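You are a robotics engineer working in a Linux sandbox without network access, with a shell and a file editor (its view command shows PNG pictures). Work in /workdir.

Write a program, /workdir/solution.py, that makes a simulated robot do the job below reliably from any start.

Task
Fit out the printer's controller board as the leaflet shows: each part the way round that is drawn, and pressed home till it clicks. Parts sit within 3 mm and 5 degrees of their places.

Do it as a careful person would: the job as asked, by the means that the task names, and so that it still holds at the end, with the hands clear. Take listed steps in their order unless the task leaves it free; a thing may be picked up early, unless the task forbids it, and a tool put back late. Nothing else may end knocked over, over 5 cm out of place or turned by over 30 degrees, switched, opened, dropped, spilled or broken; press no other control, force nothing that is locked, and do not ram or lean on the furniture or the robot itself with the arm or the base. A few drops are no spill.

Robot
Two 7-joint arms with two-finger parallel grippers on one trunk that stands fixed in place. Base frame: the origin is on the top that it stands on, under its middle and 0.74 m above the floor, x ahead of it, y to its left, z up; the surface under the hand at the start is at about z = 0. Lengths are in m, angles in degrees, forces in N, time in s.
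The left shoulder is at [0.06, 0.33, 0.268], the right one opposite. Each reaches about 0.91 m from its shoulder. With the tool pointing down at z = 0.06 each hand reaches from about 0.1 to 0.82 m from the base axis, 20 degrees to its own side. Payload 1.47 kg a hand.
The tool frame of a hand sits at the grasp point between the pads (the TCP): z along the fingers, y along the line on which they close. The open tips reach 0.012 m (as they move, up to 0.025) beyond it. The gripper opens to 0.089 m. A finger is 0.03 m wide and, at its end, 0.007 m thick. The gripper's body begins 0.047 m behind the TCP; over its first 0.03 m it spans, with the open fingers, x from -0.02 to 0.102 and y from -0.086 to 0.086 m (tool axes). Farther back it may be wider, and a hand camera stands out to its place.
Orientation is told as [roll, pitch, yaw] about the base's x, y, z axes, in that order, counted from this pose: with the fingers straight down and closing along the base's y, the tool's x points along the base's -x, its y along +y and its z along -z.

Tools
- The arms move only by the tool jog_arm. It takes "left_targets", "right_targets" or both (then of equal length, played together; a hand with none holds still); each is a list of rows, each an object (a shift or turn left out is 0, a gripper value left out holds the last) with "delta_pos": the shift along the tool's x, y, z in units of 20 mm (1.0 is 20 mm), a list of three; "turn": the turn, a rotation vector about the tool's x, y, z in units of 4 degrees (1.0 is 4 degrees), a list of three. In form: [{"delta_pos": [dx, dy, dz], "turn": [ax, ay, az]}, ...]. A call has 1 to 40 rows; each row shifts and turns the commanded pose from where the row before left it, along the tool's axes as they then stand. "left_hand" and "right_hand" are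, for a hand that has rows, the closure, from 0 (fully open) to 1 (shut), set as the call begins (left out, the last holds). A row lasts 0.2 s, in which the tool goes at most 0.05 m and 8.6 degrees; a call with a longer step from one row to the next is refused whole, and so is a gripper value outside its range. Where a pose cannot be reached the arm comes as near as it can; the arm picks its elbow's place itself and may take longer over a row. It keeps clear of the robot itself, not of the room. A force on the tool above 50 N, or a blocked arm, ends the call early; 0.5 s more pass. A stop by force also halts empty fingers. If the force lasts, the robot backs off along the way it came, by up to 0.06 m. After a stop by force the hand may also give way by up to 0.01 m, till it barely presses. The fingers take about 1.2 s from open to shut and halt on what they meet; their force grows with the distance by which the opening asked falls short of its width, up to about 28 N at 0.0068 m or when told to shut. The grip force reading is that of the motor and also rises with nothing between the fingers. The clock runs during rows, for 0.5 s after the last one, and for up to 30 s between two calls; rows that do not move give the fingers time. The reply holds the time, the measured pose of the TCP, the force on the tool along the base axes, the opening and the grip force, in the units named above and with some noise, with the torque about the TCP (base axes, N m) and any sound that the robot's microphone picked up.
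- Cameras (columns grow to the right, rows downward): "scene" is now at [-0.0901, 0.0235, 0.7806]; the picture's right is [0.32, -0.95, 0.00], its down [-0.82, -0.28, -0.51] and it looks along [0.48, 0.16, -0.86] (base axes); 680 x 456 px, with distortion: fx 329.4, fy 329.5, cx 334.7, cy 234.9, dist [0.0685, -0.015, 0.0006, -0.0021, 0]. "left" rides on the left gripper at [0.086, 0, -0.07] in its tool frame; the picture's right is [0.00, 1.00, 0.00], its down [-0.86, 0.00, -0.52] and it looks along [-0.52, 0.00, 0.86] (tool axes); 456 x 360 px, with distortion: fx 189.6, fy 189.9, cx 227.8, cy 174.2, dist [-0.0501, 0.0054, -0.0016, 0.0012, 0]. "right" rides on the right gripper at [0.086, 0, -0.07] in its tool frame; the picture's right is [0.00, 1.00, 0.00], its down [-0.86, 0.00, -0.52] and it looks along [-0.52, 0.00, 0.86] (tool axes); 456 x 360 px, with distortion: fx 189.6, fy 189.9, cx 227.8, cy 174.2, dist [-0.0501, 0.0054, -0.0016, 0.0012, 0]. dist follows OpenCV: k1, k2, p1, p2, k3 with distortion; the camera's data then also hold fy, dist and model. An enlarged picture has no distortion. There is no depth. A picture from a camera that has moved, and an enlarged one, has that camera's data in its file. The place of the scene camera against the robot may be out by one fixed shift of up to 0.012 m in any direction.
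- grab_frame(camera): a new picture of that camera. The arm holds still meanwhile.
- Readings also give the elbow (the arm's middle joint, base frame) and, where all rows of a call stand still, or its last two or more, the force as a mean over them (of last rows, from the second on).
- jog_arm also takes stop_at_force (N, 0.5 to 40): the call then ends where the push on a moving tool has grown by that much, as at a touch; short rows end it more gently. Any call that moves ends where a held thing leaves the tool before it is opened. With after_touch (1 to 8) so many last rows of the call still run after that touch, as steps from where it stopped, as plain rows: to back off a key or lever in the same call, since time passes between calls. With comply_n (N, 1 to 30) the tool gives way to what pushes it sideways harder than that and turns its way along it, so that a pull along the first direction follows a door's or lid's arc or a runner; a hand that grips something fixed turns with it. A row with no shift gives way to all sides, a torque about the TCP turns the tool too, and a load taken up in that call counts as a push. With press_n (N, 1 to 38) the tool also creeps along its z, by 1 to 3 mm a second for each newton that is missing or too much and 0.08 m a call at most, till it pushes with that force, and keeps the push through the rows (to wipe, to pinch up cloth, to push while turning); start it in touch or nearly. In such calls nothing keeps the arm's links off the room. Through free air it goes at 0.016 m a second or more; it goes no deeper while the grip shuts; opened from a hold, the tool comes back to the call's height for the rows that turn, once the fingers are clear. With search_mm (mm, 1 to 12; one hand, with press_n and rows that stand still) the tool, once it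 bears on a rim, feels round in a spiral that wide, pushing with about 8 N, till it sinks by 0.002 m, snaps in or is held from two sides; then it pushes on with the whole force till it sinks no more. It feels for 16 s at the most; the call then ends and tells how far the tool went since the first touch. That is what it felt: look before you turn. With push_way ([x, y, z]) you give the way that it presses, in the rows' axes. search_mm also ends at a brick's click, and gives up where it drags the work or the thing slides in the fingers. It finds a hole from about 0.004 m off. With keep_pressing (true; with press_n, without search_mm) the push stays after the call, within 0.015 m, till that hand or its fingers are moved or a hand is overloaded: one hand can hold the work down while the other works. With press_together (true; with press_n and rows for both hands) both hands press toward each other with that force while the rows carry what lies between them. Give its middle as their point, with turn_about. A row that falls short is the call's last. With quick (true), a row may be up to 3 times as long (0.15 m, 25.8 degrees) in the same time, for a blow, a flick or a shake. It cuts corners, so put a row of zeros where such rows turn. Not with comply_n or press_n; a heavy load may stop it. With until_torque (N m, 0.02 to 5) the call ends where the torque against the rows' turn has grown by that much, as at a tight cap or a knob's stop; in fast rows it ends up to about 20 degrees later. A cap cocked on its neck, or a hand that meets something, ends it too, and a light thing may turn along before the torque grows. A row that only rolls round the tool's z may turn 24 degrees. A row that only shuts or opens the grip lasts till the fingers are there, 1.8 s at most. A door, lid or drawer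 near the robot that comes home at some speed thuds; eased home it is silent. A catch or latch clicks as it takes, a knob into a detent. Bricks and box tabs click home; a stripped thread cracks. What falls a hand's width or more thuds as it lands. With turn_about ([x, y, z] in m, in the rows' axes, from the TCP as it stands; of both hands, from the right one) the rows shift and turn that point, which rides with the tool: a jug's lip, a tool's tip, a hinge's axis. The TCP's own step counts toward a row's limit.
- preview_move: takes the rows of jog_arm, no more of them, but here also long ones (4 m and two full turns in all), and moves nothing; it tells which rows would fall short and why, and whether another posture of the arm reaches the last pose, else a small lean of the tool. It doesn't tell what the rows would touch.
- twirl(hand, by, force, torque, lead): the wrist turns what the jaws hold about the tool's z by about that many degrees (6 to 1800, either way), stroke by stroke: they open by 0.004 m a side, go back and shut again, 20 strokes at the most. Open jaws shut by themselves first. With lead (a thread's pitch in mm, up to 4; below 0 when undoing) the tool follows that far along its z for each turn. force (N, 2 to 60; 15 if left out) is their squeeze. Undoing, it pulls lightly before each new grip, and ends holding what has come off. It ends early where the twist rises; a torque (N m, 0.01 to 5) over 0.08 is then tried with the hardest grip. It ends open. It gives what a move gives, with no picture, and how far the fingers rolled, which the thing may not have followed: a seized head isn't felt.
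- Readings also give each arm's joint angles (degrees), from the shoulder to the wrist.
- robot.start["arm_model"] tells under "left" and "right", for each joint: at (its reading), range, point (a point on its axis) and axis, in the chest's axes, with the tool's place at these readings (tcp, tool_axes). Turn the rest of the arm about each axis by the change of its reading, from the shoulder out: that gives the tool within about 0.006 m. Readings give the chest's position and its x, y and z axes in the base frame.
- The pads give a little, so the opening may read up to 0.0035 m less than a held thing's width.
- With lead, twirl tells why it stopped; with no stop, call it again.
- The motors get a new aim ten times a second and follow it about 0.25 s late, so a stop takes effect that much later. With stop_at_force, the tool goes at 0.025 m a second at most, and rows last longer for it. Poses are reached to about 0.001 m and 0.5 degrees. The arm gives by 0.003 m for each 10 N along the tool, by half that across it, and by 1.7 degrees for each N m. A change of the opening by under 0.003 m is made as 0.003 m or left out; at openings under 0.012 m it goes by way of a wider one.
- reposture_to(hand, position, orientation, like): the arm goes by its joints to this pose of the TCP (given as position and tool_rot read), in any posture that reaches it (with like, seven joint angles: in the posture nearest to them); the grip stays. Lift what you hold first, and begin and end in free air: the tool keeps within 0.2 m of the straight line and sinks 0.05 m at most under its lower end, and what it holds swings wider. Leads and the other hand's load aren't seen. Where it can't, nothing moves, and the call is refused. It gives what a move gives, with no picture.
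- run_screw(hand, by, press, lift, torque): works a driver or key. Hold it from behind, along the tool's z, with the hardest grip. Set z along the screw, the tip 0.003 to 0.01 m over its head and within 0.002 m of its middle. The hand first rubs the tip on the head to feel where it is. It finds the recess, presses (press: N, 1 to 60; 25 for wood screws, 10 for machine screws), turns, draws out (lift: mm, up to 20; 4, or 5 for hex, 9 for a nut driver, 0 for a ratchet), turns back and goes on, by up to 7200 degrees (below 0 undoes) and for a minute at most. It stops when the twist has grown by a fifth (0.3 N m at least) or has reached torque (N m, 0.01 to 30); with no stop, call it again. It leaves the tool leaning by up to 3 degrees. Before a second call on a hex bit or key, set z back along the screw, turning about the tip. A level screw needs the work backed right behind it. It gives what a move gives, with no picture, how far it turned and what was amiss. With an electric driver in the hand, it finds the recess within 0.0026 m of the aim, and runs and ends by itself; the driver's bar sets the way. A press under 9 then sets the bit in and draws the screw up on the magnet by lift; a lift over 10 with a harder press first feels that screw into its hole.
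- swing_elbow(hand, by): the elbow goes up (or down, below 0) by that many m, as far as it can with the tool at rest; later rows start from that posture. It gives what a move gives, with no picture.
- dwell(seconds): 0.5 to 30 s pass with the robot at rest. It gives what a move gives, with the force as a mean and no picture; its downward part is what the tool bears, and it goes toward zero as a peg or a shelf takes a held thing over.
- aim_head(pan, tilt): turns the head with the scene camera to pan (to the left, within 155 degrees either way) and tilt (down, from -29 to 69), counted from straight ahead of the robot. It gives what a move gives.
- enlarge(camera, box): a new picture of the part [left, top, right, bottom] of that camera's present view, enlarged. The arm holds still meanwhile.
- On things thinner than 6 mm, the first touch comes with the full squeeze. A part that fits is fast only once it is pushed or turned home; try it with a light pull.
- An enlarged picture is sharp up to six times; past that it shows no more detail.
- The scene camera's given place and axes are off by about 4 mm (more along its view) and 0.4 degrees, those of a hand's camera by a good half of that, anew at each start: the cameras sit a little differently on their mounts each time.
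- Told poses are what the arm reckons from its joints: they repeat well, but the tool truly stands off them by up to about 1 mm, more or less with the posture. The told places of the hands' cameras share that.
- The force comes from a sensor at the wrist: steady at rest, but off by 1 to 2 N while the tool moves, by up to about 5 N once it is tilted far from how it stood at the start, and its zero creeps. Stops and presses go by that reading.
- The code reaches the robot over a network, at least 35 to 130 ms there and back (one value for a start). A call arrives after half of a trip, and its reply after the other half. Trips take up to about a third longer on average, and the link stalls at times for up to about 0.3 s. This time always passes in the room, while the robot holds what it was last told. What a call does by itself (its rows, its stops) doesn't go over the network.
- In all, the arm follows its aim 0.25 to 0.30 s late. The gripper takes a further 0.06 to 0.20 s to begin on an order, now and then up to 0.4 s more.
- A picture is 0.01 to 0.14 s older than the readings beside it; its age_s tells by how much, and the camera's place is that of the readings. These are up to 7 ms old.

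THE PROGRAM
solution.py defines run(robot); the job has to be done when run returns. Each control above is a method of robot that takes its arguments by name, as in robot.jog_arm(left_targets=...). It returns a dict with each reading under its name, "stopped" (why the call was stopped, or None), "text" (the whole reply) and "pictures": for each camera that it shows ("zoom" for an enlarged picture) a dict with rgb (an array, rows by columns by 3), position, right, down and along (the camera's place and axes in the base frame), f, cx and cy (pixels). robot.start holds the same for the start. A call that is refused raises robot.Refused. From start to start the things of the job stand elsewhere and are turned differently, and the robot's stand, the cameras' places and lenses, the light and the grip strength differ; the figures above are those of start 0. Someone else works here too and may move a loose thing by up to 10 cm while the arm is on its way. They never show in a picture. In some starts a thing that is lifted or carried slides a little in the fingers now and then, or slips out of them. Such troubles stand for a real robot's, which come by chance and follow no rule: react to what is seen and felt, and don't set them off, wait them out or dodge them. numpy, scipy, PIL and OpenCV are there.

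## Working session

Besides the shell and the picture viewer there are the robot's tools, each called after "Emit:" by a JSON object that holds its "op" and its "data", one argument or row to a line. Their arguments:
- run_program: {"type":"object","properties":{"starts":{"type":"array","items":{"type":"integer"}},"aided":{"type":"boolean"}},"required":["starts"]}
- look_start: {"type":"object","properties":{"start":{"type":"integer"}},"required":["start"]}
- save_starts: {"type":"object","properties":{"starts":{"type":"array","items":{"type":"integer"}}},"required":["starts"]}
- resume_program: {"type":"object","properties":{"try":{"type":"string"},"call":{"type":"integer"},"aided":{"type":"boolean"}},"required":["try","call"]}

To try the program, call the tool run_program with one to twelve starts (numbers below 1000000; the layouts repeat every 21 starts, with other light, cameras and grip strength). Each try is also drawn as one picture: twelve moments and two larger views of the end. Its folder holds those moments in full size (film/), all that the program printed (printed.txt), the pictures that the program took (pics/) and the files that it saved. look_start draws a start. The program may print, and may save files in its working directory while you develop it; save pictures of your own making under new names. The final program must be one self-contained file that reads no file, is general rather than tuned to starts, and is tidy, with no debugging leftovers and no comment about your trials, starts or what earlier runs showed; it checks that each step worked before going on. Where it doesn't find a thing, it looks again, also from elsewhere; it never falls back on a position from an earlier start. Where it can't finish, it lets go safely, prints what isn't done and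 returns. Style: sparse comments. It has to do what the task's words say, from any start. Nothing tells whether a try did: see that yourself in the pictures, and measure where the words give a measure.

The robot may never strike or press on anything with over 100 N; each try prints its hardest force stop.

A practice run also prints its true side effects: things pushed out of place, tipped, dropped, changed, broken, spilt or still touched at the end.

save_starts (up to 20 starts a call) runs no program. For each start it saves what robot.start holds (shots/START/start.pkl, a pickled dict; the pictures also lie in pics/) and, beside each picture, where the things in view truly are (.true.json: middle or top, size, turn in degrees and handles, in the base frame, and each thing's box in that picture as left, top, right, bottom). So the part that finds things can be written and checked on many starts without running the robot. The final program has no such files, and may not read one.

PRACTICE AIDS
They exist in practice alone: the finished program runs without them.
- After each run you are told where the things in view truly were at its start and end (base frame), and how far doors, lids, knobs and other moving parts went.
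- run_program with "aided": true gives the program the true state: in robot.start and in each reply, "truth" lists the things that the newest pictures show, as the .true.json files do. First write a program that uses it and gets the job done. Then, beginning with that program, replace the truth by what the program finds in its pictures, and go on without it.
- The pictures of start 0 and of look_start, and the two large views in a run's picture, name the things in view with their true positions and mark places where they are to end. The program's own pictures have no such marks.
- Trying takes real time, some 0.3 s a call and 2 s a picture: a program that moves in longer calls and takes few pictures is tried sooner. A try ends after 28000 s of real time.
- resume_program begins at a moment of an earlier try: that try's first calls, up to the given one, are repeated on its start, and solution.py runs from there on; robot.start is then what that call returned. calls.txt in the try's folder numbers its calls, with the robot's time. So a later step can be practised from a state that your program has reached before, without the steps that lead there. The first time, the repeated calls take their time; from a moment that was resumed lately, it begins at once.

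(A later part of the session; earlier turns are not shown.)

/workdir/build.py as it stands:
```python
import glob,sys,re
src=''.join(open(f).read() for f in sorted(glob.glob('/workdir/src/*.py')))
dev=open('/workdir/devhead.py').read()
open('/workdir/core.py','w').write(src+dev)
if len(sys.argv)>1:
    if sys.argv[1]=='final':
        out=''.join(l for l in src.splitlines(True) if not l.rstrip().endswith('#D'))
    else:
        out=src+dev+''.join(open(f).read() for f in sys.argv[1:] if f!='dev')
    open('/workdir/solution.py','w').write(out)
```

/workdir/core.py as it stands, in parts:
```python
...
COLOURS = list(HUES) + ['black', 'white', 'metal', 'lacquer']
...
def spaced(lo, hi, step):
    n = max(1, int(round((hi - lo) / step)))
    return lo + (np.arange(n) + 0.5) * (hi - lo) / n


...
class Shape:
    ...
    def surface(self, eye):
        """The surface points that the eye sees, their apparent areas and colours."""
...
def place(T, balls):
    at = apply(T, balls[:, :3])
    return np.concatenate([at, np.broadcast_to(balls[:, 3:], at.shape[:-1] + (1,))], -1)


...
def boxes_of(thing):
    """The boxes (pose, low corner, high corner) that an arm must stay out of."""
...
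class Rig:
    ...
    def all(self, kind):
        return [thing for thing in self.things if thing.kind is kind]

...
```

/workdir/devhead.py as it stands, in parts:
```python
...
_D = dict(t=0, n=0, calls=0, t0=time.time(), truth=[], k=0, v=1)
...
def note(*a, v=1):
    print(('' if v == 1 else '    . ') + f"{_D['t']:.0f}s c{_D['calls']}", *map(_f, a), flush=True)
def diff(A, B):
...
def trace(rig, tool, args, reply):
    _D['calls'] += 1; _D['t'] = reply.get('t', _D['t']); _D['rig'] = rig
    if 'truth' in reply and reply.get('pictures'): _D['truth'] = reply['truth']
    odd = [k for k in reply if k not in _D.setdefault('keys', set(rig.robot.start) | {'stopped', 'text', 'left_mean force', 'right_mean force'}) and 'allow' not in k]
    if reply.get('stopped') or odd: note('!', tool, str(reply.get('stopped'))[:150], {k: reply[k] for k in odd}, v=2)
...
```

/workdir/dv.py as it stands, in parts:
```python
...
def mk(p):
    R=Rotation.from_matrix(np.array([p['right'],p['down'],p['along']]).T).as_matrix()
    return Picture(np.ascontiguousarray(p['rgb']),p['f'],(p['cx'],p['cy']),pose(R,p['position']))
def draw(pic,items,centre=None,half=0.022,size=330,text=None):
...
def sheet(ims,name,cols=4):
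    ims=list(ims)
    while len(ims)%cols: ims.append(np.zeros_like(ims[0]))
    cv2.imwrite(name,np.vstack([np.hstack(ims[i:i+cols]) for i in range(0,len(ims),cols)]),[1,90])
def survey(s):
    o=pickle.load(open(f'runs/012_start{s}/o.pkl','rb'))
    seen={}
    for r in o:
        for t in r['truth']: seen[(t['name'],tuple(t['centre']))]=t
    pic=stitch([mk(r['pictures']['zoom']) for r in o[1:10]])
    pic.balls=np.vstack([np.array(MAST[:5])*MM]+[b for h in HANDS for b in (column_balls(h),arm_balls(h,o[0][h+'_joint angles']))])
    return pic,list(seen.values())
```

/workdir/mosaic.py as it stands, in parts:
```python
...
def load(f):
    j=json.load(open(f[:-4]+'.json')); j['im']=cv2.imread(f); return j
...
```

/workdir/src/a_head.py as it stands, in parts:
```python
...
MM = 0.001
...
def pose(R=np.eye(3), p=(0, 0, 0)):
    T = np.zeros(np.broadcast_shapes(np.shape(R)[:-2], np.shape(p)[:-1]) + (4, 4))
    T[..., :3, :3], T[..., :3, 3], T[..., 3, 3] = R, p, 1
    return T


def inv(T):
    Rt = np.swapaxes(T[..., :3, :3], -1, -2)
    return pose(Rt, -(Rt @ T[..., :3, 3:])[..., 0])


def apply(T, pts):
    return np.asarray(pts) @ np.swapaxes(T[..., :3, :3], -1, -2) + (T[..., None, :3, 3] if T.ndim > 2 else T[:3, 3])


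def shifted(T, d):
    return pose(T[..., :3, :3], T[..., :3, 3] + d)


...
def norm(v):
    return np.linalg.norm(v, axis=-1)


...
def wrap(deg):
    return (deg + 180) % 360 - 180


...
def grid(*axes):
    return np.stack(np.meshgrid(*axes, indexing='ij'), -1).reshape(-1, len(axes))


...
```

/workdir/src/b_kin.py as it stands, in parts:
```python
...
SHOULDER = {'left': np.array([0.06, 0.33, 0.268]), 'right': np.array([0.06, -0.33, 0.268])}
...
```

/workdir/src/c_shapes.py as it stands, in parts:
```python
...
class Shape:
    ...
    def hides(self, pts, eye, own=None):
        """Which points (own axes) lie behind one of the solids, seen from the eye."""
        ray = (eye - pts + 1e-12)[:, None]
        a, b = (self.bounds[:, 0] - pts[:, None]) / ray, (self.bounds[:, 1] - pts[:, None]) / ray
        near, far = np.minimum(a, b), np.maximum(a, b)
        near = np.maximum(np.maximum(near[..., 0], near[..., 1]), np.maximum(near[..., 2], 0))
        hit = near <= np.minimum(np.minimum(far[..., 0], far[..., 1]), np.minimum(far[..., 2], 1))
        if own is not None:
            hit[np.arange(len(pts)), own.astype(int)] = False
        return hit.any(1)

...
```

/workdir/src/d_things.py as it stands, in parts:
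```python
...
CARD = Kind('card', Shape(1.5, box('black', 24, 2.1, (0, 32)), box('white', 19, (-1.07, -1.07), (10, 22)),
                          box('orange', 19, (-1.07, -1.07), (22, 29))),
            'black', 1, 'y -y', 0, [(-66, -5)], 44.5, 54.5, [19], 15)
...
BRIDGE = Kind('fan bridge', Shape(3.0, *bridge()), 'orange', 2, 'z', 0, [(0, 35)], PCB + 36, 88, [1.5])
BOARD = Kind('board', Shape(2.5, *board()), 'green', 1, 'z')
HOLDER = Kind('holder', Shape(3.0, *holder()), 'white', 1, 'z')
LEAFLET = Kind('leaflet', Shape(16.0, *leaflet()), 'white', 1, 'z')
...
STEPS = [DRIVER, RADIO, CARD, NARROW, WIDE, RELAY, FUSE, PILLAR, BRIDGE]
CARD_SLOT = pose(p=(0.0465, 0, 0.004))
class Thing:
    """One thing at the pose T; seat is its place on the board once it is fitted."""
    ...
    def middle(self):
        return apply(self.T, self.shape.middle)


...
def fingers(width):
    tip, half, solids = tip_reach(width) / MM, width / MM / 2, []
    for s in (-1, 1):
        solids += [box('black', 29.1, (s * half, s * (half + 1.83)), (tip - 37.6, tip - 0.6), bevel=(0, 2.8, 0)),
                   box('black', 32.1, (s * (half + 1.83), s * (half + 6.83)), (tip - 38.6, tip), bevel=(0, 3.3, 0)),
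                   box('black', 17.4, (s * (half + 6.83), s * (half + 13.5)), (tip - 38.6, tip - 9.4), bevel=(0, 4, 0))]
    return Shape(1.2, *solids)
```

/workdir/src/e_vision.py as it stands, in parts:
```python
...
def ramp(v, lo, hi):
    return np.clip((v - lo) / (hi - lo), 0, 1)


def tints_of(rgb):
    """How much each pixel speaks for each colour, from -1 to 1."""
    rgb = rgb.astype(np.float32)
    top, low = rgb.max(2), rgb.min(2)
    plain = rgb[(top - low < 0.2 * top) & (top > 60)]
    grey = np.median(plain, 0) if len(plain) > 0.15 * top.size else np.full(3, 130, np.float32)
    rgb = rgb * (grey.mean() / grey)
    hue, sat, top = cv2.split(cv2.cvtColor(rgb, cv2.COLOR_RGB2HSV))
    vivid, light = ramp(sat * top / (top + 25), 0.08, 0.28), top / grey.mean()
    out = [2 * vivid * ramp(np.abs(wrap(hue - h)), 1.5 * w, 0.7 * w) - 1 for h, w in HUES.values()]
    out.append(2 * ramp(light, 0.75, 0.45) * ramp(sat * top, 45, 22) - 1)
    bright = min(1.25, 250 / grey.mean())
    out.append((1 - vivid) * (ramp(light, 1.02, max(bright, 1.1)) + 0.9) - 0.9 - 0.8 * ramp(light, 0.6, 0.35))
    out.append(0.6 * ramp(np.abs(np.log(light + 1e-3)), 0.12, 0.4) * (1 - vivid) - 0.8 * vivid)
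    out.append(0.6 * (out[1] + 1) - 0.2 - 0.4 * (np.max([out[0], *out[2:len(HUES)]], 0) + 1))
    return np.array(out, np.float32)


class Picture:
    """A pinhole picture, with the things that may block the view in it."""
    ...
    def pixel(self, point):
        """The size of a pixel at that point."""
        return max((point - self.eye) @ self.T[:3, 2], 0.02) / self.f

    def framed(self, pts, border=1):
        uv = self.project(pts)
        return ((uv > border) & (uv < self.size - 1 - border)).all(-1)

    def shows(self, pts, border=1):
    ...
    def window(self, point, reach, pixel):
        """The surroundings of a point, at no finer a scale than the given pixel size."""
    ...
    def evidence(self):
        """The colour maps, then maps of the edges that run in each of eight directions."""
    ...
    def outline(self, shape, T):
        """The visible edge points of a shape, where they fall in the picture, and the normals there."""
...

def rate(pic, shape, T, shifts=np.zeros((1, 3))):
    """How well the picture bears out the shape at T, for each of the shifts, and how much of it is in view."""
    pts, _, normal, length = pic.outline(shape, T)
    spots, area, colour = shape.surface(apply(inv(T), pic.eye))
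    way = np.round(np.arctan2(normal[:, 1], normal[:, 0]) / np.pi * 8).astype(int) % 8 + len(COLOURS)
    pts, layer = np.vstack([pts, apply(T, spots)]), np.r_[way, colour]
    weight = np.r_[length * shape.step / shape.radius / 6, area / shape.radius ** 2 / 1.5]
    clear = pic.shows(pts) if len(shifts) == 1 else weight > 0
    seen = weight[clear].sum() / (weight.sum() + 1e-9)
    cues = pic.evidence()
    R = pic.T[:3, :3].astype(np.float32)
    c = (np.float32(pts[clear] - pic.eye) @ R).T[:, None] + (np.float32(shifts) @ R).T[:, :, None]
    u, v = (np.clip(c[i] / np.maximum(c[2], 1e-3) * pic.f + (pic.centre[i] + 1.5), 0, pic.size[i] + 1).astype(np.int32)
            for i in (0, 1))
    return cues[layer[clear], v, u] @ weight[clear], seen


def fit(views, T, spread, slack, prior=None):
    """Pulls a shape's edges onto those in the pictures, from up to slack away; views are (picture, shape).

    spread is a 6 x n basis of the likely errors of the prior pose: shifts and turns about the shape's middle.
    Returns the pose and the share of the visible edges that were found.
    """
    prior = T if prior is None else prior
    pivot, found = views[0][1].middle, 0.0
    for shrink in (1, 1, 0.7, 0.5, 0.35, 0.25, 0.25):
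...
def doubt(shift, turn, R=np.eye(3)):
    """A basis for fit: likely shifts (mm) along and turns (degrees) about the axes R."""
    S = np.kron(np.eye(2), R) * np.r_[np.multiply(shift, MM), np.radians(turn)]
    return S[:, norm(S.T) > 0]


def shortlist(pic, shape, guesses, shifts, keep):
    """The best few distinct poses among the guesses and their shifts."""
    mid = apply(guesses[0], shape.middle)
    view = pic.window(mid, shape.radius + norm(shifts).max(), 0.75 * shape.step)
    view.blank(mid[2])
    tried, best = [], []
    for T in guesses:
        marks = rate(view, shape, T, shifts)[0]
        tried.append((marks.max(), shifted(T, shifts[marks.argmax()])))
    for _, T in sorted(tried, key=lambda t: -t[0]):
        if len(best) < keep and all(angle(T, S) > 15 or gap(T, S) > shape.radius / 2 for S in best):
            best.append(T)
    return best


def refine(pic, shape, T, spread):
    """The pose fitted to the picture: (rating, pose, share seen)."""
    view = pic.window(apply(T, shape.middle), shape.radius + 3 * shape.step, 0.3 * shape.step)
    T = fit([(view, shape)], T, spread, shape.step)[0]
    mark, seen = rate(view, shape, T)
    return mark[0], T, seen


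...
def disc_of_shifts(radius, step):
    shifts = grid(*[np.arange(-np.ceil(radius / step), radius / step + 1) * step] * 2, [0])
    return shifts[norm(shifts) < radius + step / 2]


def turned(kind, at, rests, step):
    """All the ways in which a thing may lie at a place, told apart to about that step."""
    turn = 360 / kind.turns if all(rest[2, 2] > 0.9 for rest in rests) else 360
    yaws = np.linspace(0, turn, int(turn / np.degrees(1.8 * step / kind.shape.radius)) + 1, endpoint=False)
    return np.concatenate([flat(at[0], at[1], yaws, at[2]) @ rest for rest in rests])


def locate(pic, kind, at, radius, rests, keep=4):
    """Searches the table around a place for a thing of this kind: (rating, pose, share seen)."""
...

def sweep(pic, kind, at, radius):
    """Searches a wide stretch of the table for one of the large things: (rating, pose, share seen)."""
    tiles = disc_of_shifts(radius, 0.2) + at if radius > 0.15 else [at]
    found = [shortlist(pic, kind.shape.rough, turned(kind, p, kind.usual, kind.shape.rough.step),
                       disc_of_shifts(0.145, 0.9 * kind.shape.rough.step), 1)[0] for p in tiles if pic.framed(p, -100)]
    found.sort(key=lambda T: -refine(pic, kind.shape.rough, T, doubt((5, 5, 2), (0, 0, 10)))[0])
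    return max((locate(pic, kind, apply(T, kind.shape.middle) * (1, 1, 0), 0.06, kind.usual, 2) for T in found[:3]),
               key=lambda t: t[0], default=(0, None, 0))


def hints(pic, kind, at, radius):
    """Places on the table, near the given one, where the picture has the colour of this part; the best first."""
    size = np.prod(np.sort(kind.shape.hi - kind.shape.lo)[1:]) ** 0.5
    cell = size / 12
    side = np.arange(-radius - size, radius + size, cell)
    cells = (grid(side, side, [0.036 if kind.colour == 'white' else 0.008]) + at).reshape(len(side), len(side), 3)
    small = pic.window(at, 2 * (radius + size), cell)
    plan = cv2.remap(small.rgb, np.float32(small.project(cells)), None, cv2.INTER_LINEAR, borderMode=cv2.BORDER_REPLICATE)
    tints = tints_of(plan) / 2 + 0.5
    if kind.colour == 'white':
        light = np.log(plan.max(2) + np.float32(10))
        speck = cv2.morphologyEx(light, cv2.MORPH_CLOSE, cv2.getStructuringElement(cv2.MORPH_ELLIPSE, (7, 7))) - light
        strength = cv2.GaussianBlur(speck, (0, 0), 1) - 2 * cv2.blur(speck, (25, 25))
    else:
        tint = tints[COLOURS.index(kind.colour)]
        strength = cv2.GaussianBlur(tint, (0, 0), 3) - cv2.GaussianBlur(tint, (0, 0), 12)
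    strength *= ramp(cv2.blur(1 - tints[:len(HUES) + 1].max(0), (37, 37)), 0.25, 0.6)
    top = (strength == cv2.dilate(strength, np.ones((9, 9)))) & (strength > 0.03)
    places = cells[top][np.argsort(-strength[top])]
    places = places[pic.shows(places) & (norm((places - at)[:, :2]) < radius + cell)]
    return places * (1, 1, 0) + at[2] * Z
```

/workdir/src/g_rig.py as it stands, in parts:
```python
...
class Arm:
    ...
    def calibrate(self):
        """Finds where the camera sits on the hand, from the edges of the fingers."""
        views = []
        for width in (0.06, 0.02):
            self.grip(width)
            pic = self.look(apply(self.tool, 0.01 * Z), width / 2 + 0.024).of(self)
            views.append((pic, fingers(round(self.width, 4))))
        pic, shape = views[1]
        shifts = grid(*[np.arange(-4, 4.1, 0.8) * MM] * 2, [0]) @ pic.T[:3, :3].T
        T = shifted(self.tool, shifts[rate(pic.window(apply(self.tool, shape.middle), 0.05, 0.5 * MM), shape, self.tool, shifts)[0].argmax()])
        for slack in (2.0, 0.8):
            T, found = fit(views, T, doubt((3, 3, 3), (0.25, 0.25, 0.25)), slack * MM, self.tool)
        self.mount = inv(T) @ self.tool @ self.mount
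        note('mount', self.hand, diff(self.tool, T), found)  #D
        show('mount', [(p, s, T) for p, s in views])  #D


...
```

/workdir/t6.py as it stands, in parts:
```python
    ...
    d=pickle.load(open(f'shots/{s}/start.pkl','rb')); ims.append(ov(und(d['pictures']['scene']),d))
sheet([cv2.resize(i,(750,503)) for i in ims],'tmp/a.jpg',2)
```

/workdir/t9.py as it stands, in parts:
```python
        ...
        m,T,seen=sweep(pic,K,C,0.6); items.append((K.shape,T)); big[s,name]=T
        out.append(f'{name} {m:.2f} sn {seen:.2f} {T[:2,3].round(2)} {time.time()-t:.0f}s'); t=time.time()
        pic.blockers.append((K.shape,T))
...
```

Emit:
{"op": "run_program", "data": {
  "starts": [3,5,7,8],
  "aided": true
}}

```text
start 3: the program ran to its end; ended at 19 s after 21 calls; force stops 0; side effects: none; picture: runs/014_start3/film.png
truly, at the start (base frame, m): controller board middle [0.34, 0.27, 0.044], turned -134.0 degrees; pillar middle [0.265, 0.132, 0.018], turned -176.0 degrees; pillar middle [0.291, 0.092, 0.018], turned -53.0 degrees; yellow relay middle [0.217, 0.174, 0.008], turned -15.0 degrees; motor driver middle [0.592, 0.546, 0.008], turned 140.0 degrees; motor driver middle [0.714, 0.428, 0.008], turned -114.0 degrees; wide terminal middle [0.701, 0.482, 0.007], turned -28.0 degrees; motor driver middle [0.482, 0.486, 0.008], turned -154.0 degrees; motor driver middle [0.426, 0.182, 0.008], turned 166.0 degrees; blue fuse middle [0.255, 0.017, 0.002], turned 145.0 degrees; blue fuse middle [0.572, 0.371, 0.002], turned 80.0 degrees; radio module middle [0.191, 0.072, 0.008], turned -81.0 degrees; motor driver middle [0.53, 0.314, 0.008], turned 112.0 degrees; narrow terminal middle [0.228, -0.101, 0.007], turned 10.0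 degrees; narrow terminal middle [0.354, 0.136, 0.007], turned -88.0 degrees; memory card middle [0.331, 0.002, 0.02], turned -143.0 degrees
truly, at the end (base frame, m): controller board middle [0.34, 0.27, 0.044], turned -134.0 degrees; pillar middle [0.265, 0.132, 0.018], turned -176.0 degrees; pillar middle [0.291, 0.092, 0.018], turned -53.0 degrees; yellow relay middle [0.217, 0.174, 0.008], turned -15.0 degrees; motor driver middle [0.592, 0.546, 0.008], turned 140.0 degrees; motor driver middle [0.714, 0.428, 0.008], turned -114.0 degrees; wide terminal middle [0.701, 0.482, 0.007], turned -28.0 degrees; motor driver middle [0.482, 0.486, 0.008], turned -154.0 degrees; motor driver middle [0.426, 0.182, 0.008], turned 166.0 degrees; blue fuse middle [0.255, 0.017, 0.002], turned 145.0 degrees; blue fuse middle [0.572, 0.371, 0.002], turned 80.0 degrees; radio module middle [0.191, 0.072, 0.008], turned -81.0 degrees; motor driver middle [0.53, 0.314, 0.008], turned 112.0 degrees; narrow terminal middle [0.228, -0.101, 0.007], turned 10.0 degrees; narrow terminal middle [0.354, 0.136, 0.007], turned -88.0 degrees; memory card middle [0.331, 0.002, 0.02], turned -143.0 degrees
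    . 4s c3 ! enlarge None {'1.89 times; it has an f, cx and cy of its own': ''}
    . 6s c5 ! enlarge None {'3.05 times; it has an f, cx and cy of its own': ''}
6s c5 mount left [-2.0 -1.2 0.7 0.0 -0.0 -0.0] 0.88
    . 9s c7 ! enlarge None {'1.89 times; it has an f, cx and cy of its own': ''}
    . 11s c9 ! enlarge None {'3.05 times; it has an f, cx and cy of its own': ''}
11s c9 mount right [1.0 -0.0 -2.0 -0.2 -0.0 0.1] 0.95
    . 14s c10 rep l [20.0 -12.0 0.0 40.0 0.0 150.0 120.0] off 0.40
    . 17s c11 rep r [20.0 -12.0 0.0 40.0 0.0 150.0 -120.0] off 1.10
    . 18s c13 ! enlarge None {'2.96 times; it has an f, cx and cy of its own': ''}
    . 18s c14 ! enlarge None {'2.90 times; it has an f, cx and cy of its own': ''}
    . 18s c15 ! enlarge None {'2.94 times; it has an f, cx and cy of its own': ''}
    . 18s c16 ! enlarge None {'2.90 times; it has an f, cx and cy of its own': ''}
    . 18s c17 ! enlarge None {'2.88 times; it has an f, cx and cy of its own': ''}
    . 18s c18 ! enlarge None {'2.90 times; it has an f, cx and cy of its own': ''}
    . 18s c19 ! enlarge None {'2.96 times; it has an f, cx and cy of its own': ''}
    . 18s c20 ! enlarge None {'2.90 times; it has an f, cx and cy of its own': ''}
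    . 18s c21 ! enlarge None {'2.94 times; it has an f, cx and cy of its own': ''}
18s c21 done 49.01

start 5: the program ran to its end; ended at 19 s after 21 calls; force stops 0; side effects: none; picture: runs/014_start5/film.png
truly, at the start (base frame, m): controller board middle [0.283, 0.252, 0.044], turned -117.0 degrees; pillar middle [0.291, -0.067, 0.018], turned -98.0 degrees; pillar middle [0.071, 0.064, 0.018], turned -170.0 degrees; yellow relay middle [0.395, 0.054, 0.008], turned -40.0 degrees; motor driver middle [0.657, 0.472, 0.008], turned 166.0 degrees; motor driver middle [0.478, 0.294, 0.008], turned 0.0 degrees; wide terminal middle [0.324, 0.52, 0.007], turned 34.0 degrees; motor driver middle [0.452, 0.39, 0.008], turned -8.0 degrees; motor driver middle [0.683, 0.425, 0.008], turned -104.0 degrees; blue fuse middle [0.456, 0.218, 0.002], turned -43.0 degrees; blue fuse middle [0.534, 0.244, 0.002], turned 170.0 degrees; radio module middle [0.443, 0.17, 0.008], turned 48.0 degrees; motor driver middle [0.374, 0.125, 0.008], turned -132.0 degrees; narrow terminal middle [0.07, 0.168, 0.007], turned -85.0 degrees; narrow terminal middle [0.146, 0.102, 0.007], turned -113.0 degrees; memory card middle [0.188, -0.046, 0.02], turned -127.0 degrees
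truly, at the end (base frame, m): controller board middle [0.283, 0.252, 0.044], turned -117.0 degrees; pillar middle [0.291, -0.067, 0.018], turned -98.0 degrees; pillar middle [0.071, 0.064, 0.018], turned -170.0 degrees; yellow relay middle [0.395, 0.054, 0.008], turned -40.0 degrees; motor driver middle [0.657, 0.472, 0.008], turned 166.0 degrees; motor driver middle [0.478, 0.294, 0.008], turned 0.0 degrees; wide terminal middle [0.324, 0.52, 0.007], turned 34.0 degrees; motor driver middle [0.452, 0.39, 0.008], turned -8.0 degrees; motor driver middle [0.683, 0.425, 0.008], turned -104.0 degrees; blue fuse middle [0.456, 0.218, 0.002], turned -43.0 degrees; blue fuse middle [0.534, 0.244, 0.002], turned 170.0 degrees; radio module middle [0.443, 0.17, 0.008], turned 48.0 degrees; motor driver middle [0.374, 0.125, 0.008], turned -132.0 degrees; narrow terminal middle [0.07, 0.168, 0.007], turned -85.0 degrees; narrow terminal middle [0.146, 0.102, 0.007], turned -113.0 degrees; memory card middle [0.188, -0.046, 0.02], turned -127.0 degrees
    . 4s c3 ! enlarge None {'1.90 times; it has an f, cx and cy of its own': ''}
    . 6s c5 ! enlarge None {'3.07 times; it has an f, cx and cy of its own': ''}
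6s c5 mount left [-2.2 0.4 1.2 0.2 0.0 0.1] 0.84
    . 9s c7 ! enlarge None {'1.87 times; it has an f, cx and cy of its own': ''}
    . 11s c9 ! enlarge None {'3.04 times; it has an f, cx and cy of its own': ''}
11s c9 mount right [-1.7 -0.6 3.5 -0.1 0.1 -0.1] 0.88
    . 14s c10 rep l [20.0 -12.0 0.0 40.0 0.0 150.0 120.0] off 0.70
    . 17s c11 rep r [20.0 -12.0 0.0 40.0 0.0 150.0 -120.0] off 0.30
    . 18s c13 ! enlarge None {'2.98 times; it has an f, cx and cy of its own': ''}
    . 18s c14 ! enlarge None {'2.91 times; it has an f, cx and cy of its own': ''}
    . 18s c15 ! enlarge None {'2.95 times; it has an f, cx and cy of its own': ''}
    . 18s c16 ! enlarge None {'2.91 times; it has an f, cx and cy of its own': ''}
    . 18s c17 ! enlarge None {'2.88 times; it has an f, cx and cy of its own': ''}
    . 18s c18 ! enlarge None {'2.91 times; it has an f, cx and cy of its own': ''}
    . 18s c19 ! enlarge None {'2.98 times; it has an f, cx and cy of its own': ''}
    . 18s c20 ! enlarge None {'2.91 times; it has an f, cx and cy of its own': ''}
    . 18s c21 ! enlarge None {'2.95 times; it has an f, cx and cy of its own': ''}
18s c21 done 50.88

start 7: the program ran to its end; ended at 17 s after 21 calls; force stops 0; side effects: none; picture: runs/014_start7/film.png
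truly, at the start (base frame, m): controller board middle [0.365, 0.242, 0.044], turned -135.0 degrees; pillar middle [0.232, -0.096, 0.018], turned -163.0 degrees; pillar middle [0.298, 0.339, 0.018], turned 111.0 degrees; yellow relay middle [0.187, 0.263, 0.008], turned -35.0 degrees; motor driver middle [0.576, 0.37, 0.008], turned 21.0 degrees; motor driver middle [0.396, 0.116, 0.008], turned -173.0 degrees; wide terminal middle [0.49, 0.332, 0.007], turned 118.0 degrees; motor driver middle [0.445, 0.507, 0.008], turned -113.0 degrees; motor driver middle [0.368, 0.435, 0.008], turned -44.0 degrees; blue fuse middle [0.501, 0.239, 0.002], turned 139.0 degrees; blue fuse middle [0.182, 0.15, 0.002], turned -15.0 degrees; radio module middle [0.238, 0.146, 0.008], turned -72.0 degrees; motor driver middle [0.337, 0.398, 0.008], turned -130.0 degrees; narrow terminal middle [0.472, 0.164, 0.007], turned -138.0 degrees; narrow terminal middle [0.364, -0.026, 0.007], turned -105.0 degrees; memory card middle [0.229, -0.014, 0.02], turned -121.0 degrees
truly, at the end (base frame, m): controller board middle [0.365, 0.242, 0.044], turned -135.0 degrees; pillar middle [0.232, -0.096, 0.018], turned -163.0 degrees; pillar middle [0.298, 0.339, 0.018], turned 111.0 degrees; yellow relay middle [0.187, 0.263, 0.008], turned -35.0 degrees; motor driver middle [0.576, 0.37, 0.008], turned 21.0 degrees; motor driver middle [0.396, 0.116, 0.008], turned -173.0 degrees; wide terminal middle [0.49, 0.332, 0.007], turned 118.0 degrees; motor driver middle [0.445, 0.507, 0.008], turned -113.0 degrees; motor driver middle [0.368, 0.435, 0.008], turned -44.0 degrees; blue fuse middle [0.501, 0.239, 0.002], turned 139.0 degrees; blue fuse middle [0.182, 0.15, 0.002], turned -15.0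 degrees; radio module middle [0.238, 0.146, 0.008], turned -72.0 degrees; motor driver middle [0.337, 0.398, 0.008], turned -130.0 degrees; narrow terminal middle [0.472, 0.164, 0.007], turned -138.0 degrees; narrow terminal middle [0.364, -0.026, 0.007], turned -105.0 degrees; memory card middle [0.229, -0.014, 0.02], turned -121.0 degrees
    . 4s c3 ! enlarge None {'1.90 times; it has an f, cx and cy of its own': ''}
    . 6s c5 ! enlarge None {'3.08 times; it has an f, cx and cy of its own': ''}
6s c5 mount left [1.9 -1.2 -1.9 -0.1 0.1 0.0] 0.88
    . 9s c7 ! enlarge None {'1.88 times; it has an f, cx and cy of its own': ''}
    . 11s c9 ! enlarge None {'3.04 times; it has an f, cx and cy of its own': ''}
11s c9 mount right [1.6 1.1 -2.2 0.0 0.0 0.2] 0.84
    . 13s c10 rep l [20.0 -12.0 0.0 40.0 0.0 150.0 120.0] off 1.20
    . 15s c11 rep r [20.0 -12.0 0.0 40.0 0.0 150.0 -120.0] off 0.50
    . 17s c13 ! enlarge None {'2.94 times; it has an f, cx and cy of its own': ''}
    . 17s c14 ! enlarge None {'2.90 times; it has an f, cx and cy of its own': ''}
    . 17s c15 ! enlarge None {'2.92 times; it has an f, cx and cy of its own': ''}
    . 17s c16 ! enlarge None {'2.89 times; it has an f, cx and cy of its own': ''}
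    . 17s c17 ! enlarge None {'2.88 times; it has an f, cx and cy of its own': ''}
    . 17s c18 ! enlarge None {'2.89 times; it has an f, cx and cy of its own': ''}
    . 17s c19 ! enlarge None {'2.94 times; it has an f, cx and cy of its own': ''}
    . 17s c20 ! enlarge None {'2.89 times; it has an f, cx and cy of its own': ''}
    . 17s c21 ! enlarge None {'2.92 times; it has an f, cx and cy of its own': ''}
17s c21 done 47.24

start 8: the program ran to its end; ended at 17 s after 21 calls; force stops 0; side effects: none; picture: runs/014_start8/film.png
truly, at the start (base frame, m): controller board middle [0.345, 0.203, 0.044], turned -131.0 degrees; pillar middle [0.091, 0.045, 0.018], turned -23.0 degrees; pillar middle [0.33, 0.014, 0.018], turned 147.0 degrees; yellow relay middle [0.137, -0.041, 0.008], turned 164.0 degrees; motor driver middle [0.465, 0.443, 0.008], turned 131.0 degrees; motor driver middle [0.493, 0.314, 0.008], turned -107.0 degrees; wide terminal middle [0.59, 0.362, 0.007], turned 46.0 degrees; motor driver middle [0.373, 0.38, 0.008], turned -102.0 degrees; motor driver middle [0.436, 0.068, 0.008], turned 66.0 degrees; blue fuse middle [0.236, 0.323, 0.002], turned 58.0 degrees; blue fuse middle [0.196, 0.279, 0.002], turned 66.0 degrees; radio module middle [0.183, 0.102, 0.008], turned 150.0 degrees; motor driver middle [0.5, 0.376, 0.008], turned 20.0 degrees; narrow terminal middle [0.346, -0.104, 0.007], turned 56.0 degrees; narrow terminal middle [0.377, 0.082, 0.007], turned -133.0 degrees; memory card middle [0.173, -0.088, 0.02], turned -140.0 degrees
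truly, at the end (base frame, m): controller board middle [0.345, 0.203, 0.044], turned -131.0 degrees; pillar middle [0.091, 0.045, 0.018], turned -23.0 degrees; pillar middle [0.33, 0.014, 0.018], turned 147.0 degrees; yellow relay middle [0.137, -0.041, 0.008], turned 164.0 degrees; motor driver middle [0.465, 0.443, 0.008], turned 131.0 degrees; motor driver middle [0.493, 0.314, 0.008], turned -107.0 degrees; wide terminal middle [0.59, 0.362, 0.007], turned 46.0 degrees; motor driver middle [0.373, 0.38, 0.008], turned -102.0 degrees; motor driver middle [0.436, 0.068, 0.008], turned 66.0 degrees; blue fuse middle [0.236, 0.323, 0.002], turned 58.0 degrees; blue fuse middle [0.196, 0.279, 0.002], turned 66.0 degrees; radio module middle [0.183, 0.102, 0.008], turned 150.0 degrees; motor driver middle [0.5, 0.376, 0.008], turned 20.0 degrees; narrow terminal middle [0.346, -0.104, 0.007], turned 56.0 degrees; narrow terminal middle [0.377, 0.082, 0.007], turned -133.0 degrees; memory card middle [0.173, -0.088, 0.02], turned -140.0 degrees
    . 4s c3 ! enlarge None {'1.90 times; it has an f, cx and cy of its own': ''}
    . 6s c5 ! enlarge None {'3.06 times; it has an f, cx and cy of its own': ''}
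6s c5 mount left [1.1 -3.0 3.2 -0.0 0.1 0.3] 0.85
    . 9s c7 ! enlarge None {'1.89 times; it has an f, cx and cy of its own': ''}
    . 11s c9 ! enlarge None {'3.06 times; it has an f, cx and cy of its own': ''}
11s c9 mount right [-0.8 2.2 0.7 -0.1 0.0 0.1] 0.76
    . 13s c10 rep l [20.0 -12.0 0.0 40.0 0.0 150.0 120.0] off 1.10
    . 16s c11 rep r [20.0 -12.0 0.0 40.0 0.0 150.0 -120.0] off 2.20
    . 17s c13 ! enlarge None {'2.96 times; it has an f, cx and cy of its own': ''}
    . 17s c14 ! enlarge None {'2.91 times; it has an f, cx and cy of its own': ''}
    . 17s c15 ! enlarge None {'2.94 times; it has an f, cx and cy of its own': ''}
    . 17s c16 ! enlarge None {'2.90 times; it has an f, cx and cy of its own': ''}
    . 17s c17 ! enlarge None {'2.88 times; it has an f, cx and cy of its own': ''}
    . 17s c18 ! enlarge None {'2.90 times; it has an f, cx and cy of its own': ''}
    . 17s c19 ! enlarge None {'2.96 times; it has an f, cx and cy of its own': ''}
    . 17s c20 ! enlarge None {'2.90 times; it has an f, cx and cy of its own': ''}
    . 17s c21 ! enlarge None {'2.94 times; it has an f, cx and cy of its own': ''}
17s c21 done 44.70
```

```bash
cd /workdir && python - <<'E'
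s=open('devhead.py').read()
s=s.replace("""    print(('' if v == 1 else '    . ') + f"{_D['t']:.0f}s c{_D['calls']}", *map(_f, a), flush=True)""",
"""    with open(os.environ.get('LOG', 'log.txt'), 'a') as f: print(('' if v == 1 else '    . ') + f"{_D['t']:.0f}s c{_D['calls']}", *map(_f, a), file=f)""")
s=s.replace("and 'allow' not in k]","and 'allow' not in k and 'times' not in k]")
open('devhead.py','w').write(s)
E
cat > src/h_find.py <<'E'


# ---------------------------------------------------------------- finding things

def missing(rig, kind):
    return kind.count - len(rig.all(kind))


def taken(rig, point, margin):
    """Whether a place on the table lies on or beside a known thing or the robot's feet."""
    feet = [*SHOULDER.values(), np.zeros(3)]
    if min(norm((point - foot)[:2]) for foot in feet) < 0.06 + margin:
        return True
    for thing in rig.things:
        for T, lo, hi in boxes_of(thing):
            local = apply(inv(T), point)
            if norm(local - np.clip(local, lo, hi)) < margin:
                return True
    return False


def spot(rig, pic, at, radius):
    """Takes note of the missing things that the picture shows within radius of a place."""
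    for kind in (LEAFLET, BOARD, BRIDGE, HOLDER):
        if missing(rig, kind):
            mark, T, _ = sweep(pic, kind, at, radius)
            note('sweep', kind.name, mark, T[:3, 3] * 1000 if T is not None else '')  #D
            if mark > 0.6:
                rig.things.append(Thing(kind, T))
                pic.blockers[rig.things[-1]] = kind.shape, T
                if kind is HOLDER and missing(rig, CARD):
                    rig.things.append(Thing(CARD, T @ CARD_SLOT))
    finds = []
    for kind in STEPS:
        if missing(rig, kind) and not kind.large:
            places = [p for p in hints(pic, kind, at, radius)[:40] if not taken(rig, p + 0.008 * Z, 0.002)]
            finds += [(*locate(pic, kind, p, 0.012, kind.usual), kind) for p in places[:missing(rig, kind) + 5]]
    for mark, T, _, kind in sorted(finds, key=lambda find: -find[0]):
        thing = Thing(kind, T)
        note('find', kind.name, mark, thing.middle * 1000, missing(rig, kind), taken(rig, thing.middle, 0.003), v=2)  #D
        if mark > 0.4 and missing(rig, kind) and not taken(rig, thing.middle, 0.003):
            thing.mark = mark  #D
            rig.things.append(thing)
E
cat >> dv.py <<'E'
KINDS={k.name:k for k in STEPS+[BOARD,HOLDER,LEAFLET]}
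NM={'motor driver':'driver','blue fuse':'fuse','yellow relay':'relay','radio module':'radio','memory card':'card','controller board':'board'}
import glob,json,core
def unkeep(f):
    d=pickle.load(open(f,'rb'))
    bl={i:((getattr(core,n).shape if isinstance(n,str) else fingers(n)),T) for i,(n,T) in enumerate(d['blockers'])}
    return Picture(cv2.imdecode(d['rgb'],1),d['f'],d['centre'],d['T'],bl,d['balls']),d
def truth(s):
    th={}
    for f in glob.glob(f'shots/{s%21}/pics/*.true.json'):
        for t in json.load(open(f))['things']: th[(t['name'],tuple(t['centre']))]=dict(t,name=NM.get(t['name'],t['name']))
    return list(th.values())
def overview(s):
    f=sorted(glob.glob(f'runs/*_start{s}/k*_overview.pkl'))
    return unkeep(f[-1])[0] if f else survey(s)[0]
class FakeRig(Rig):
    def __init__(self): self.things=[]
E
python - <<'E'
s=open('/workdir/dv.py').read()
s=s.replace("pose(R,p['position']))","pose(R,p['position']),{},np.zeros((0,4)))").replace("o[0][h+'_joint angles']","np.array([-105,0,0,105,0,75,0.])")
open('/workdir/dv.py','w').write(s)
E
cat > t10.py <<'E'
from dv import *
import sys,os
C=np.array([0.4,0.05,0])
for s in map(int,sys.argv[1:]):
    os.environ['LOG']=f'tmp/log{s}.txt'; open(f'tmp/log{s}.txt','w')
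    pic=overview(s); rig=FakeRig(); t=time.time()
    f=f'tmp/big{s}.pkl'
    if os.path.exists(f):
        rig.things=[Thing(KINDS[n],T) for n,T in pickle.load(open(f,'rb'))]
        pic.blockers.update({t:(t.shape,t.T) for t in rig.things if t.kind.large})
    spot(rig,pic,C,0.65)
    pickle.dump([(t.kind.name,t.T) for t in rig.things if t.kind.large or t.kind is CARD],open(f,'wb'))
    pickle.dump([(t.kind.name,t.T) for t in rig.things],open(f'tmp/world{s}.pkl','wb'))
    tr=truth(s); out=[]; ok=[]
    for th in rig.things:
        if th.kind in (LEAFLET,HOLDER,BRIDGE): continue
        c=[(norm((th.middle-x['centre'])[:2]),i) for i,x in enumerate(tr) if x['name']==th.kind.name]
        if c and min(c)[0]<0.022: tr.pop(min(c)[1]); ok.append((getattr(th,'mark',9),th.kind.name))
        else: out.append(f"FALSE {th.kind.name} {getattr(th,'mark',0):.2f} {th.middle[:2].round(2)}")
    print(s,f'{time.time()-t:.0f}s',*[l.split()[-4][:5] for l in open(f'tmp/log{s}.txt').read().replace('[ ','[').splitlines() if 'sweep' in l],'low',*[f'{n[:4]}{m:.2f}' for m,n in sorted(ok)[:3]],*out,*[f"MISS {x['name']} {x['centre'][:2]}" for x in tr],flush=True)
E
rm -f tmp/big*.pkl; python build.py; export OMP_NUM_THREADS=1 OPENBLAS_NUM_THREADS=1; (timeout 570 python t10.py 0 1 2 3 4 5 6 7 > tmp/o1 2>&1 & timeout 570 python t10.py 8 9 11 12 13 14 18 19 > tmp/o2 2>&1; wait); cat tmp/o1 tmp/o2
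```

```text
0 189s 1.48 1.36 1.07 1.16 low pill0.57 pill0.66 radi1.04
1 182s 1.26 2.12 1.12 1.14 low pill0.52 pill0.55 fuse0.91
2 187s 1.41 2.12 1.16 1.03 low radi0.87 driv1.21 driv1.34 MISS pillar [0.461, -0.129] MISS pillar [0.675, 0.041]
8 186s 1.46 1.89 1.10 1.18 low pill0.53 pill0.57 radi0.98
9 182s 1.63 2.60 1.21 1.21 low pill0.67 radi1.25 fuse1.44 FALSE pillar 0.42 [-0.01  0.33] MISS pillar [0.148, -0.43]
11 184s 1.42 1.62 0.98 1.11 low pill0.60 pill0.61 radi0.76
```

```bash
cd /workdir && python - <<'E'
s=open('src/e_vision.py').read()
a=s.index('def rate('); b=s.index('def fit(')
s=s[:a]+'''def samples(pic, shape, T):
    """Points of the shape that face the camera, the map of evidence that each is read from, and their weights."""
    pts, _, normal, length = pic.outline(shape, T)
    spots, area, colour = shape.surface(apply(inv(T), pic.eye))
    way = np.round(np.arctan2(normal[:, 1], normal[:, 0]) / np.pi * 8).astype(int) % 8 + len(COLOURS)
    weight = np.r_[length * shape.step / shape.radius / 6, area / shape.radius ** 2 / 1.5]
    return np.vstack([pts, apply(T, spots)]), np.r_[way, colour], weight


def read(pic, pts, layer, shifts=np.zeros((1, 3))):
    R = pic.T[:3, :3].astype(np.float32)
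    c = (np.float32(pts - pic.eye) @ R).T[:, None] + (np.float32(shifts) @ R).T[:, :, None]
    u, v = (np.clip(c[i] / np.maximum(c[2], 1e-3) * pic.f + (pic.centre[i] + 1.5), 0, pic.size[i] + 1).astype(np.int32)
            for i in (0, 1))
    return pic.evidence()[layer, v, u]


def rate(pic, shape, T):
    """How well the picture bears out the shape at T, and how much of it is in view."""
    pts, layer, weight = samples(pic, shape, T)
    clear = pic.shows(pts)
    return read(pic, pts[clear], layer[clear])[0] @ weight[clear], weight[clear].sum() / (weight.sum() + 1e-9)


def slide(pic, shape, T, shifts):
    """The best rating of the shape among the shifts, and the pose; a few points sift out the hopeless ones first."""
    pts, layer, weight = samples(pic, shape, T)
    for count, keep in ((24, len(shifts) // 6), (100, 30)):
        if len(shifts) > 150:
            few = np.searchsorted(np.cumsum(weight), spaced(0, weight.sum(), weight.sum() / count))
            shifts = shifts[np.argpartition(-read(pic, pts[few], layer[few], shifts).sum(1), keep)[:keep]]
    marks = read(pic, pts, layer, shifts) @ weight
    return marks.max(), shifted(T, shifts[marks.argmax()])


'''+s[b:]
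s=s.replace('''    tried, best = [], []
    for T in guesses:
        marks = rate(view, shape, T, shifts)[0]
        tried.append((marks.max(), shifted(T, shifts[marks.argmax()])))
    for _, T in sorted(tried, key=lambda t: -t[0]):''','''    best = []
    for _, T in sorted((slide(view, shape, T, shifts) for T in guesses), key=lambda t: -t[0]):''')
s=s.replace("return mark[0], T, seen","return mark, T, seen")
a=s.index('def sweep('); b=s.index('def hints(')
s=s[:a]+'''def sweep(pic, kind, at, radius):
    """Searches a wide stretch of the table for one of the large things: (rating, pose, share seen)."""
    rough = kind.shape.rough
    shifts = grid(*[spaced(-0.17, 0.17, rough.step)] * 2, [0])
    tiles = [p for p in disc_of_shifts(radius - 0.15, 0.33) + at if pic.framed(p, -0.2 / pic.pixel(p))]
    found = [T for p in tiles for T in shortlist(pic, rough, turned(kind, p, kind.usual, rough.step), shifts, 2)]
    found.sort(key=lambda T: -refine(pic, rough, T, doubt((5, 5, 2), (0, 0, 10)))[0])
    return max((locate(pic, kind, apply(T, rough.middle) * (1, 1, 0), 0.06, kind.usual, 2) for T in found[:3]),
               key=lambda t: t[0], default=(0, None, 0))


'''+s[b:]
s=s.replace("    shifts = grid(*[np.arange(-np.ceil(radius / step), radius / step + 1) * step] * 2, [0])","    n = max(0, np.ceil(radius / step))\n    shifts = grid(*[np.arange(-n, n + 1) * step] * 2, [0])").replace("return shifts[norm(shifts) < radius + step / 2]","return shifts[norm(shifts) < max(radius, 0) + 0.7 * step]")
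open('src/e_vision.py','w').write(s)
s=open('src/g_rig.py').read()
s=s.replace("T = shifted(self.tool, shifts[rate(pic.window(apply(self.tool, shape.middle), 0.05, 0.5 * MM), shape, self.tool, shifts)[0].argmax()])",
"T = slide(pic.window(apply(self.tool, shape.middle), 0.05, 0.5 * MM), shape, self.tool, shifts)[1]")
open('src/g_rig.py','w').write(s)
E
python build.py; export OMP_NUM_THREADS=1 OPENBLAS_NUM_THREADS=1; python -m cProfile -s tottime t10.py 3 | head -24 | cut -c1-150
```

```text
3 39s 1.47 1.87 0.98 1.11 low pill0.57 pill0.58 radi0.85
         4577719 function calls (4538868 primitive calls) in 40.779 seconds

   Ordered by: internal time

   ncalls  tottime  percall  cumtime  percall filename:lineno(function)
    14037    7.725    0.001    8.103    0.001 core.py:249(hides)
    11145    7.012    0.001   14.433    0.001 core.py:537(read)
   160596    5.368    0.000    5.368    0.000 {method 'reduce' of 'numpy.ufunc' objects}
    33435    2.092    0.000    2.915    0.000 core.py:540(<genexpr>)
    11268    1.255    0.000    6.305    0.001 core.py:497(evidence)
     6964    1.162    0.000    7.465    0.001 core.py:260(outline)
     1908    1.081    0.001    2.115    0.001 core.py:600(nearest_edges)
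     2842    1.012    0.000    1.012    0.000 core.py:70(wrap)
    61414    0.762    0.000    3.411    0.000 _linalg.py:2623(norm)
    17117    0.615    0.000    0.615    0.000 core.py:452(project)
    39477    0.561    0.000    0.561    0.000 _methods.py:98(_clip)
      406    0.535    0.001    3.413    0.008 core.py:421(tints_of)
      276    0.528    0.002    7.098    0.026 core.py:563(fit)
      529    0.500    0.001    0.500    0.001 {resize}
    44997    0.454    0.000    0.602    0.000 core.py:37(apply)
    84960    0.405    0.000    0.405    0.000 {method 'astype' of 'numpy.ndarray' objects}
     5052    0.402    0.000    3.266    0.001 core.py:272(surface)
     5731    0.385    0.000    0.385    0.000 {remap}
```

```bash
cd /workdir && python - <<'E'
s=open('src/a_head.py').read()
s=s.replace("    return np.linalg.norm(v, axis=-1)","    return np.sqrt(np.einsum('...i,...i', v, v))")
open('src/a_head.py','w').write(s)
s=open('src/c_shapes.py').read()
a=s.index("        ray = (eye - pts"); b=s.index("        if own is not None")
s=s[:a]+'''        near, far = np.float32(0), np.float32(1)
        for p, ray, (lo, hi) in zip(np.float32(pts.T)[..., None], np.float32(eye - pts + 1e-12).T[..., None], np.float32(self.bounds.T)):
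            a, b = (lo - p) / ray, (hi - p) / ray
            near, far = np.maximum(near, np.minimum(a, b)), np.minimum(far, np.maximum(a, b))
        hit = near <= far
'''+s[b:]
open('src/c_shapes.py','w').write(s)
s=open('src/e_vision.py').read()
s=s.replace("    top, low = rgb.max(2), rgb.min(2)\n","    top, low = (functools.reduce(pick, cv2.split(rgb)) for pick in (np.maximum, np.minimum))\n")
s=s.replace("ramp(np.abs(wrap(hue - h)), 1.5 * w, 0.7 * w)","ramp(180 - np.abs(np.abs(hue - h) - 180), 1.5 * w, 0.7 * w)")
s=s.replace("    return pic.evidence()[layer, v, u]","    cues = pic.evidence()\n    return cues.take((np.int32(layer) * cues.shape[1] + v) * cues.shape[2] + u)")
open('src/e_vision.py','w').write(s)
E
rm tmp/big*.pkl; python build.py; export OMP_NUM_THREADS=1 OPENBLAS_NUM_THREADS=1; (timeout 570 python t10.py 0 1 2 3 4 5 6 7 > tmp/o1 2>&1 & timeout 570 python t10.py 8 9 11 12 13 14 18 19 > tmp/o2 2>&1; wait); cat tmp/o1 tmp/o2
```

```text
0 23s 1.48 1.36 1.07 1.15 low pill0.57 pill0.67 radi1.04
1 25s 1.26 2.09 1.12 1.13 low pill0.51 pill0.55 fuse0.91
2 27s 1.43 2.10 1.16 1.02 low radi0.87 driv1.21 driv1.34 MISS pillar [0.461, -0.129] MISS pillar [0.675, 0.041]
3 24s 1.47 1.87 0.98 1.11 low pill0.57 pill0.58 radi0.85
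4 25s 1.45 1.76 1.05 1.17 low pill0.52 pill0.59 radi1.05
5 25s 1.43 0.40 1.11 1.22 low radi0.53 pill0.56 driv1.14 FALSE pillar 0.46 [-0.01 -0.33] MISS board [0.283, 0.252] MISS pillar [0.291, -0.067]
6 29s 1.61 2.44 1.14 1.15 low pill0.71 radi1.13 driv1.39 MISS pillar [0.465, -0.31] MISS driver [0.077, 0.051] MISS driver [0.113, -0.004]
7 28s 1.47 1.87 1.01 1.19 low pill0.57 pill0.68 radi0.71
8 27s 1.50 0.56 1.10 1.18 low pill0.52 pill0.57 radi0.98 MISS board [0.345, 0.203]
9 27s 1.61 2.58 1.21 1.21 low pill0.67 radi1.25 fuse1.44 FALSE pillar 0.40 [-0.01  0.33] MISS pillar [0.148, -0.43]
11 25s 1.45 1.59 0.98 1.11 low pill0.60 pill0.62 radi0.76
12 27s 1.50 1.98 0.99 1.13 low pill0.63 radi0.93 driv1.00 FALSE pillar 0.43 [-0.01 -0.32] MISS pillar [0.389, 0.255]
13 27s 1.50 2.33 1.08 1.14 low pill0.53 pill0.71 radi0.85
14 33s 1.48 0.08 0.99 1.18 low pill0.54 radi0.62 wide1.31 FALSE pillar 0.47 [0.27 0.25] MISS board [0.278, 0.19] MISS pillar [0.074, 0.045] MISS fuse [0.501, 0.152]
18 26s 1.47 1.42 1.09 1.08 low pill0.47 pill0.63 radi1.08 MISS narrow terminal [0.059, -0.044]
19 25s 1.55 2.07 1.06 1.08 low pill0.45 pill0.60 radi0.72 MISS driver [0.303, 0.473]
```

```bash
cd /workdir && cat > t11.py <<'E'
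from dv import *
ims=[]
for s,name,near in ((5,'board',(0.28,0.25)),(8,'board',(0.34,0.2)),(14,'board',(.28,.19)),(0,'board',(.27,.36)),(2,'pillar',(.46,-.13)),(2,'pillar',(.675,.04)),(5,'pillar',(.29,-.067)),(6,'pillar',(.465,-.31)),(6,'driver',(.077,.05)),(6,'driver',(.113,0)),(9,'pillar',(.148,-.43)),(12,'pillar',(.389,.255)),(14,'pillar',(.074,.045)),(14,'fuse',(.5,.15)),(18,'narrow terminal',(.059,-.044)),(19,'driver',(.3,.47)),(5,'radio',(.44,.17)),(19,'radio',None)):
    pic=overview(s); K=KINDS[name]
    x=min([t for t in truth(s) if t['name']==name],key=lambda t:norm(np.subtract(t['centre'][:2],near or (0,0))))
    p=np.array(x['centre'])*(1,1,0)
    m,T,seen=locate(pic,K,p,0.02,K.usual)
    H=hints(pic,K,np.array([0.4,0.05,0]),0.65) if name!='board' else p[None]; d=norm(H-p)
    ims.append(draw(pic,[(K.shape,T)] if name!='board' else [],centre=np.array(x['centre']),half=0.14 if name=='board' else 0.04,size=260,text=f'{s} {m:.2f} sn{seen:.1f} h{d.argmin()} {d.min()*1000:.0f}mm'))
sheet(ims,'tmp/a.jpg',6)
E
python t11.py
```

```text
(no output)
```

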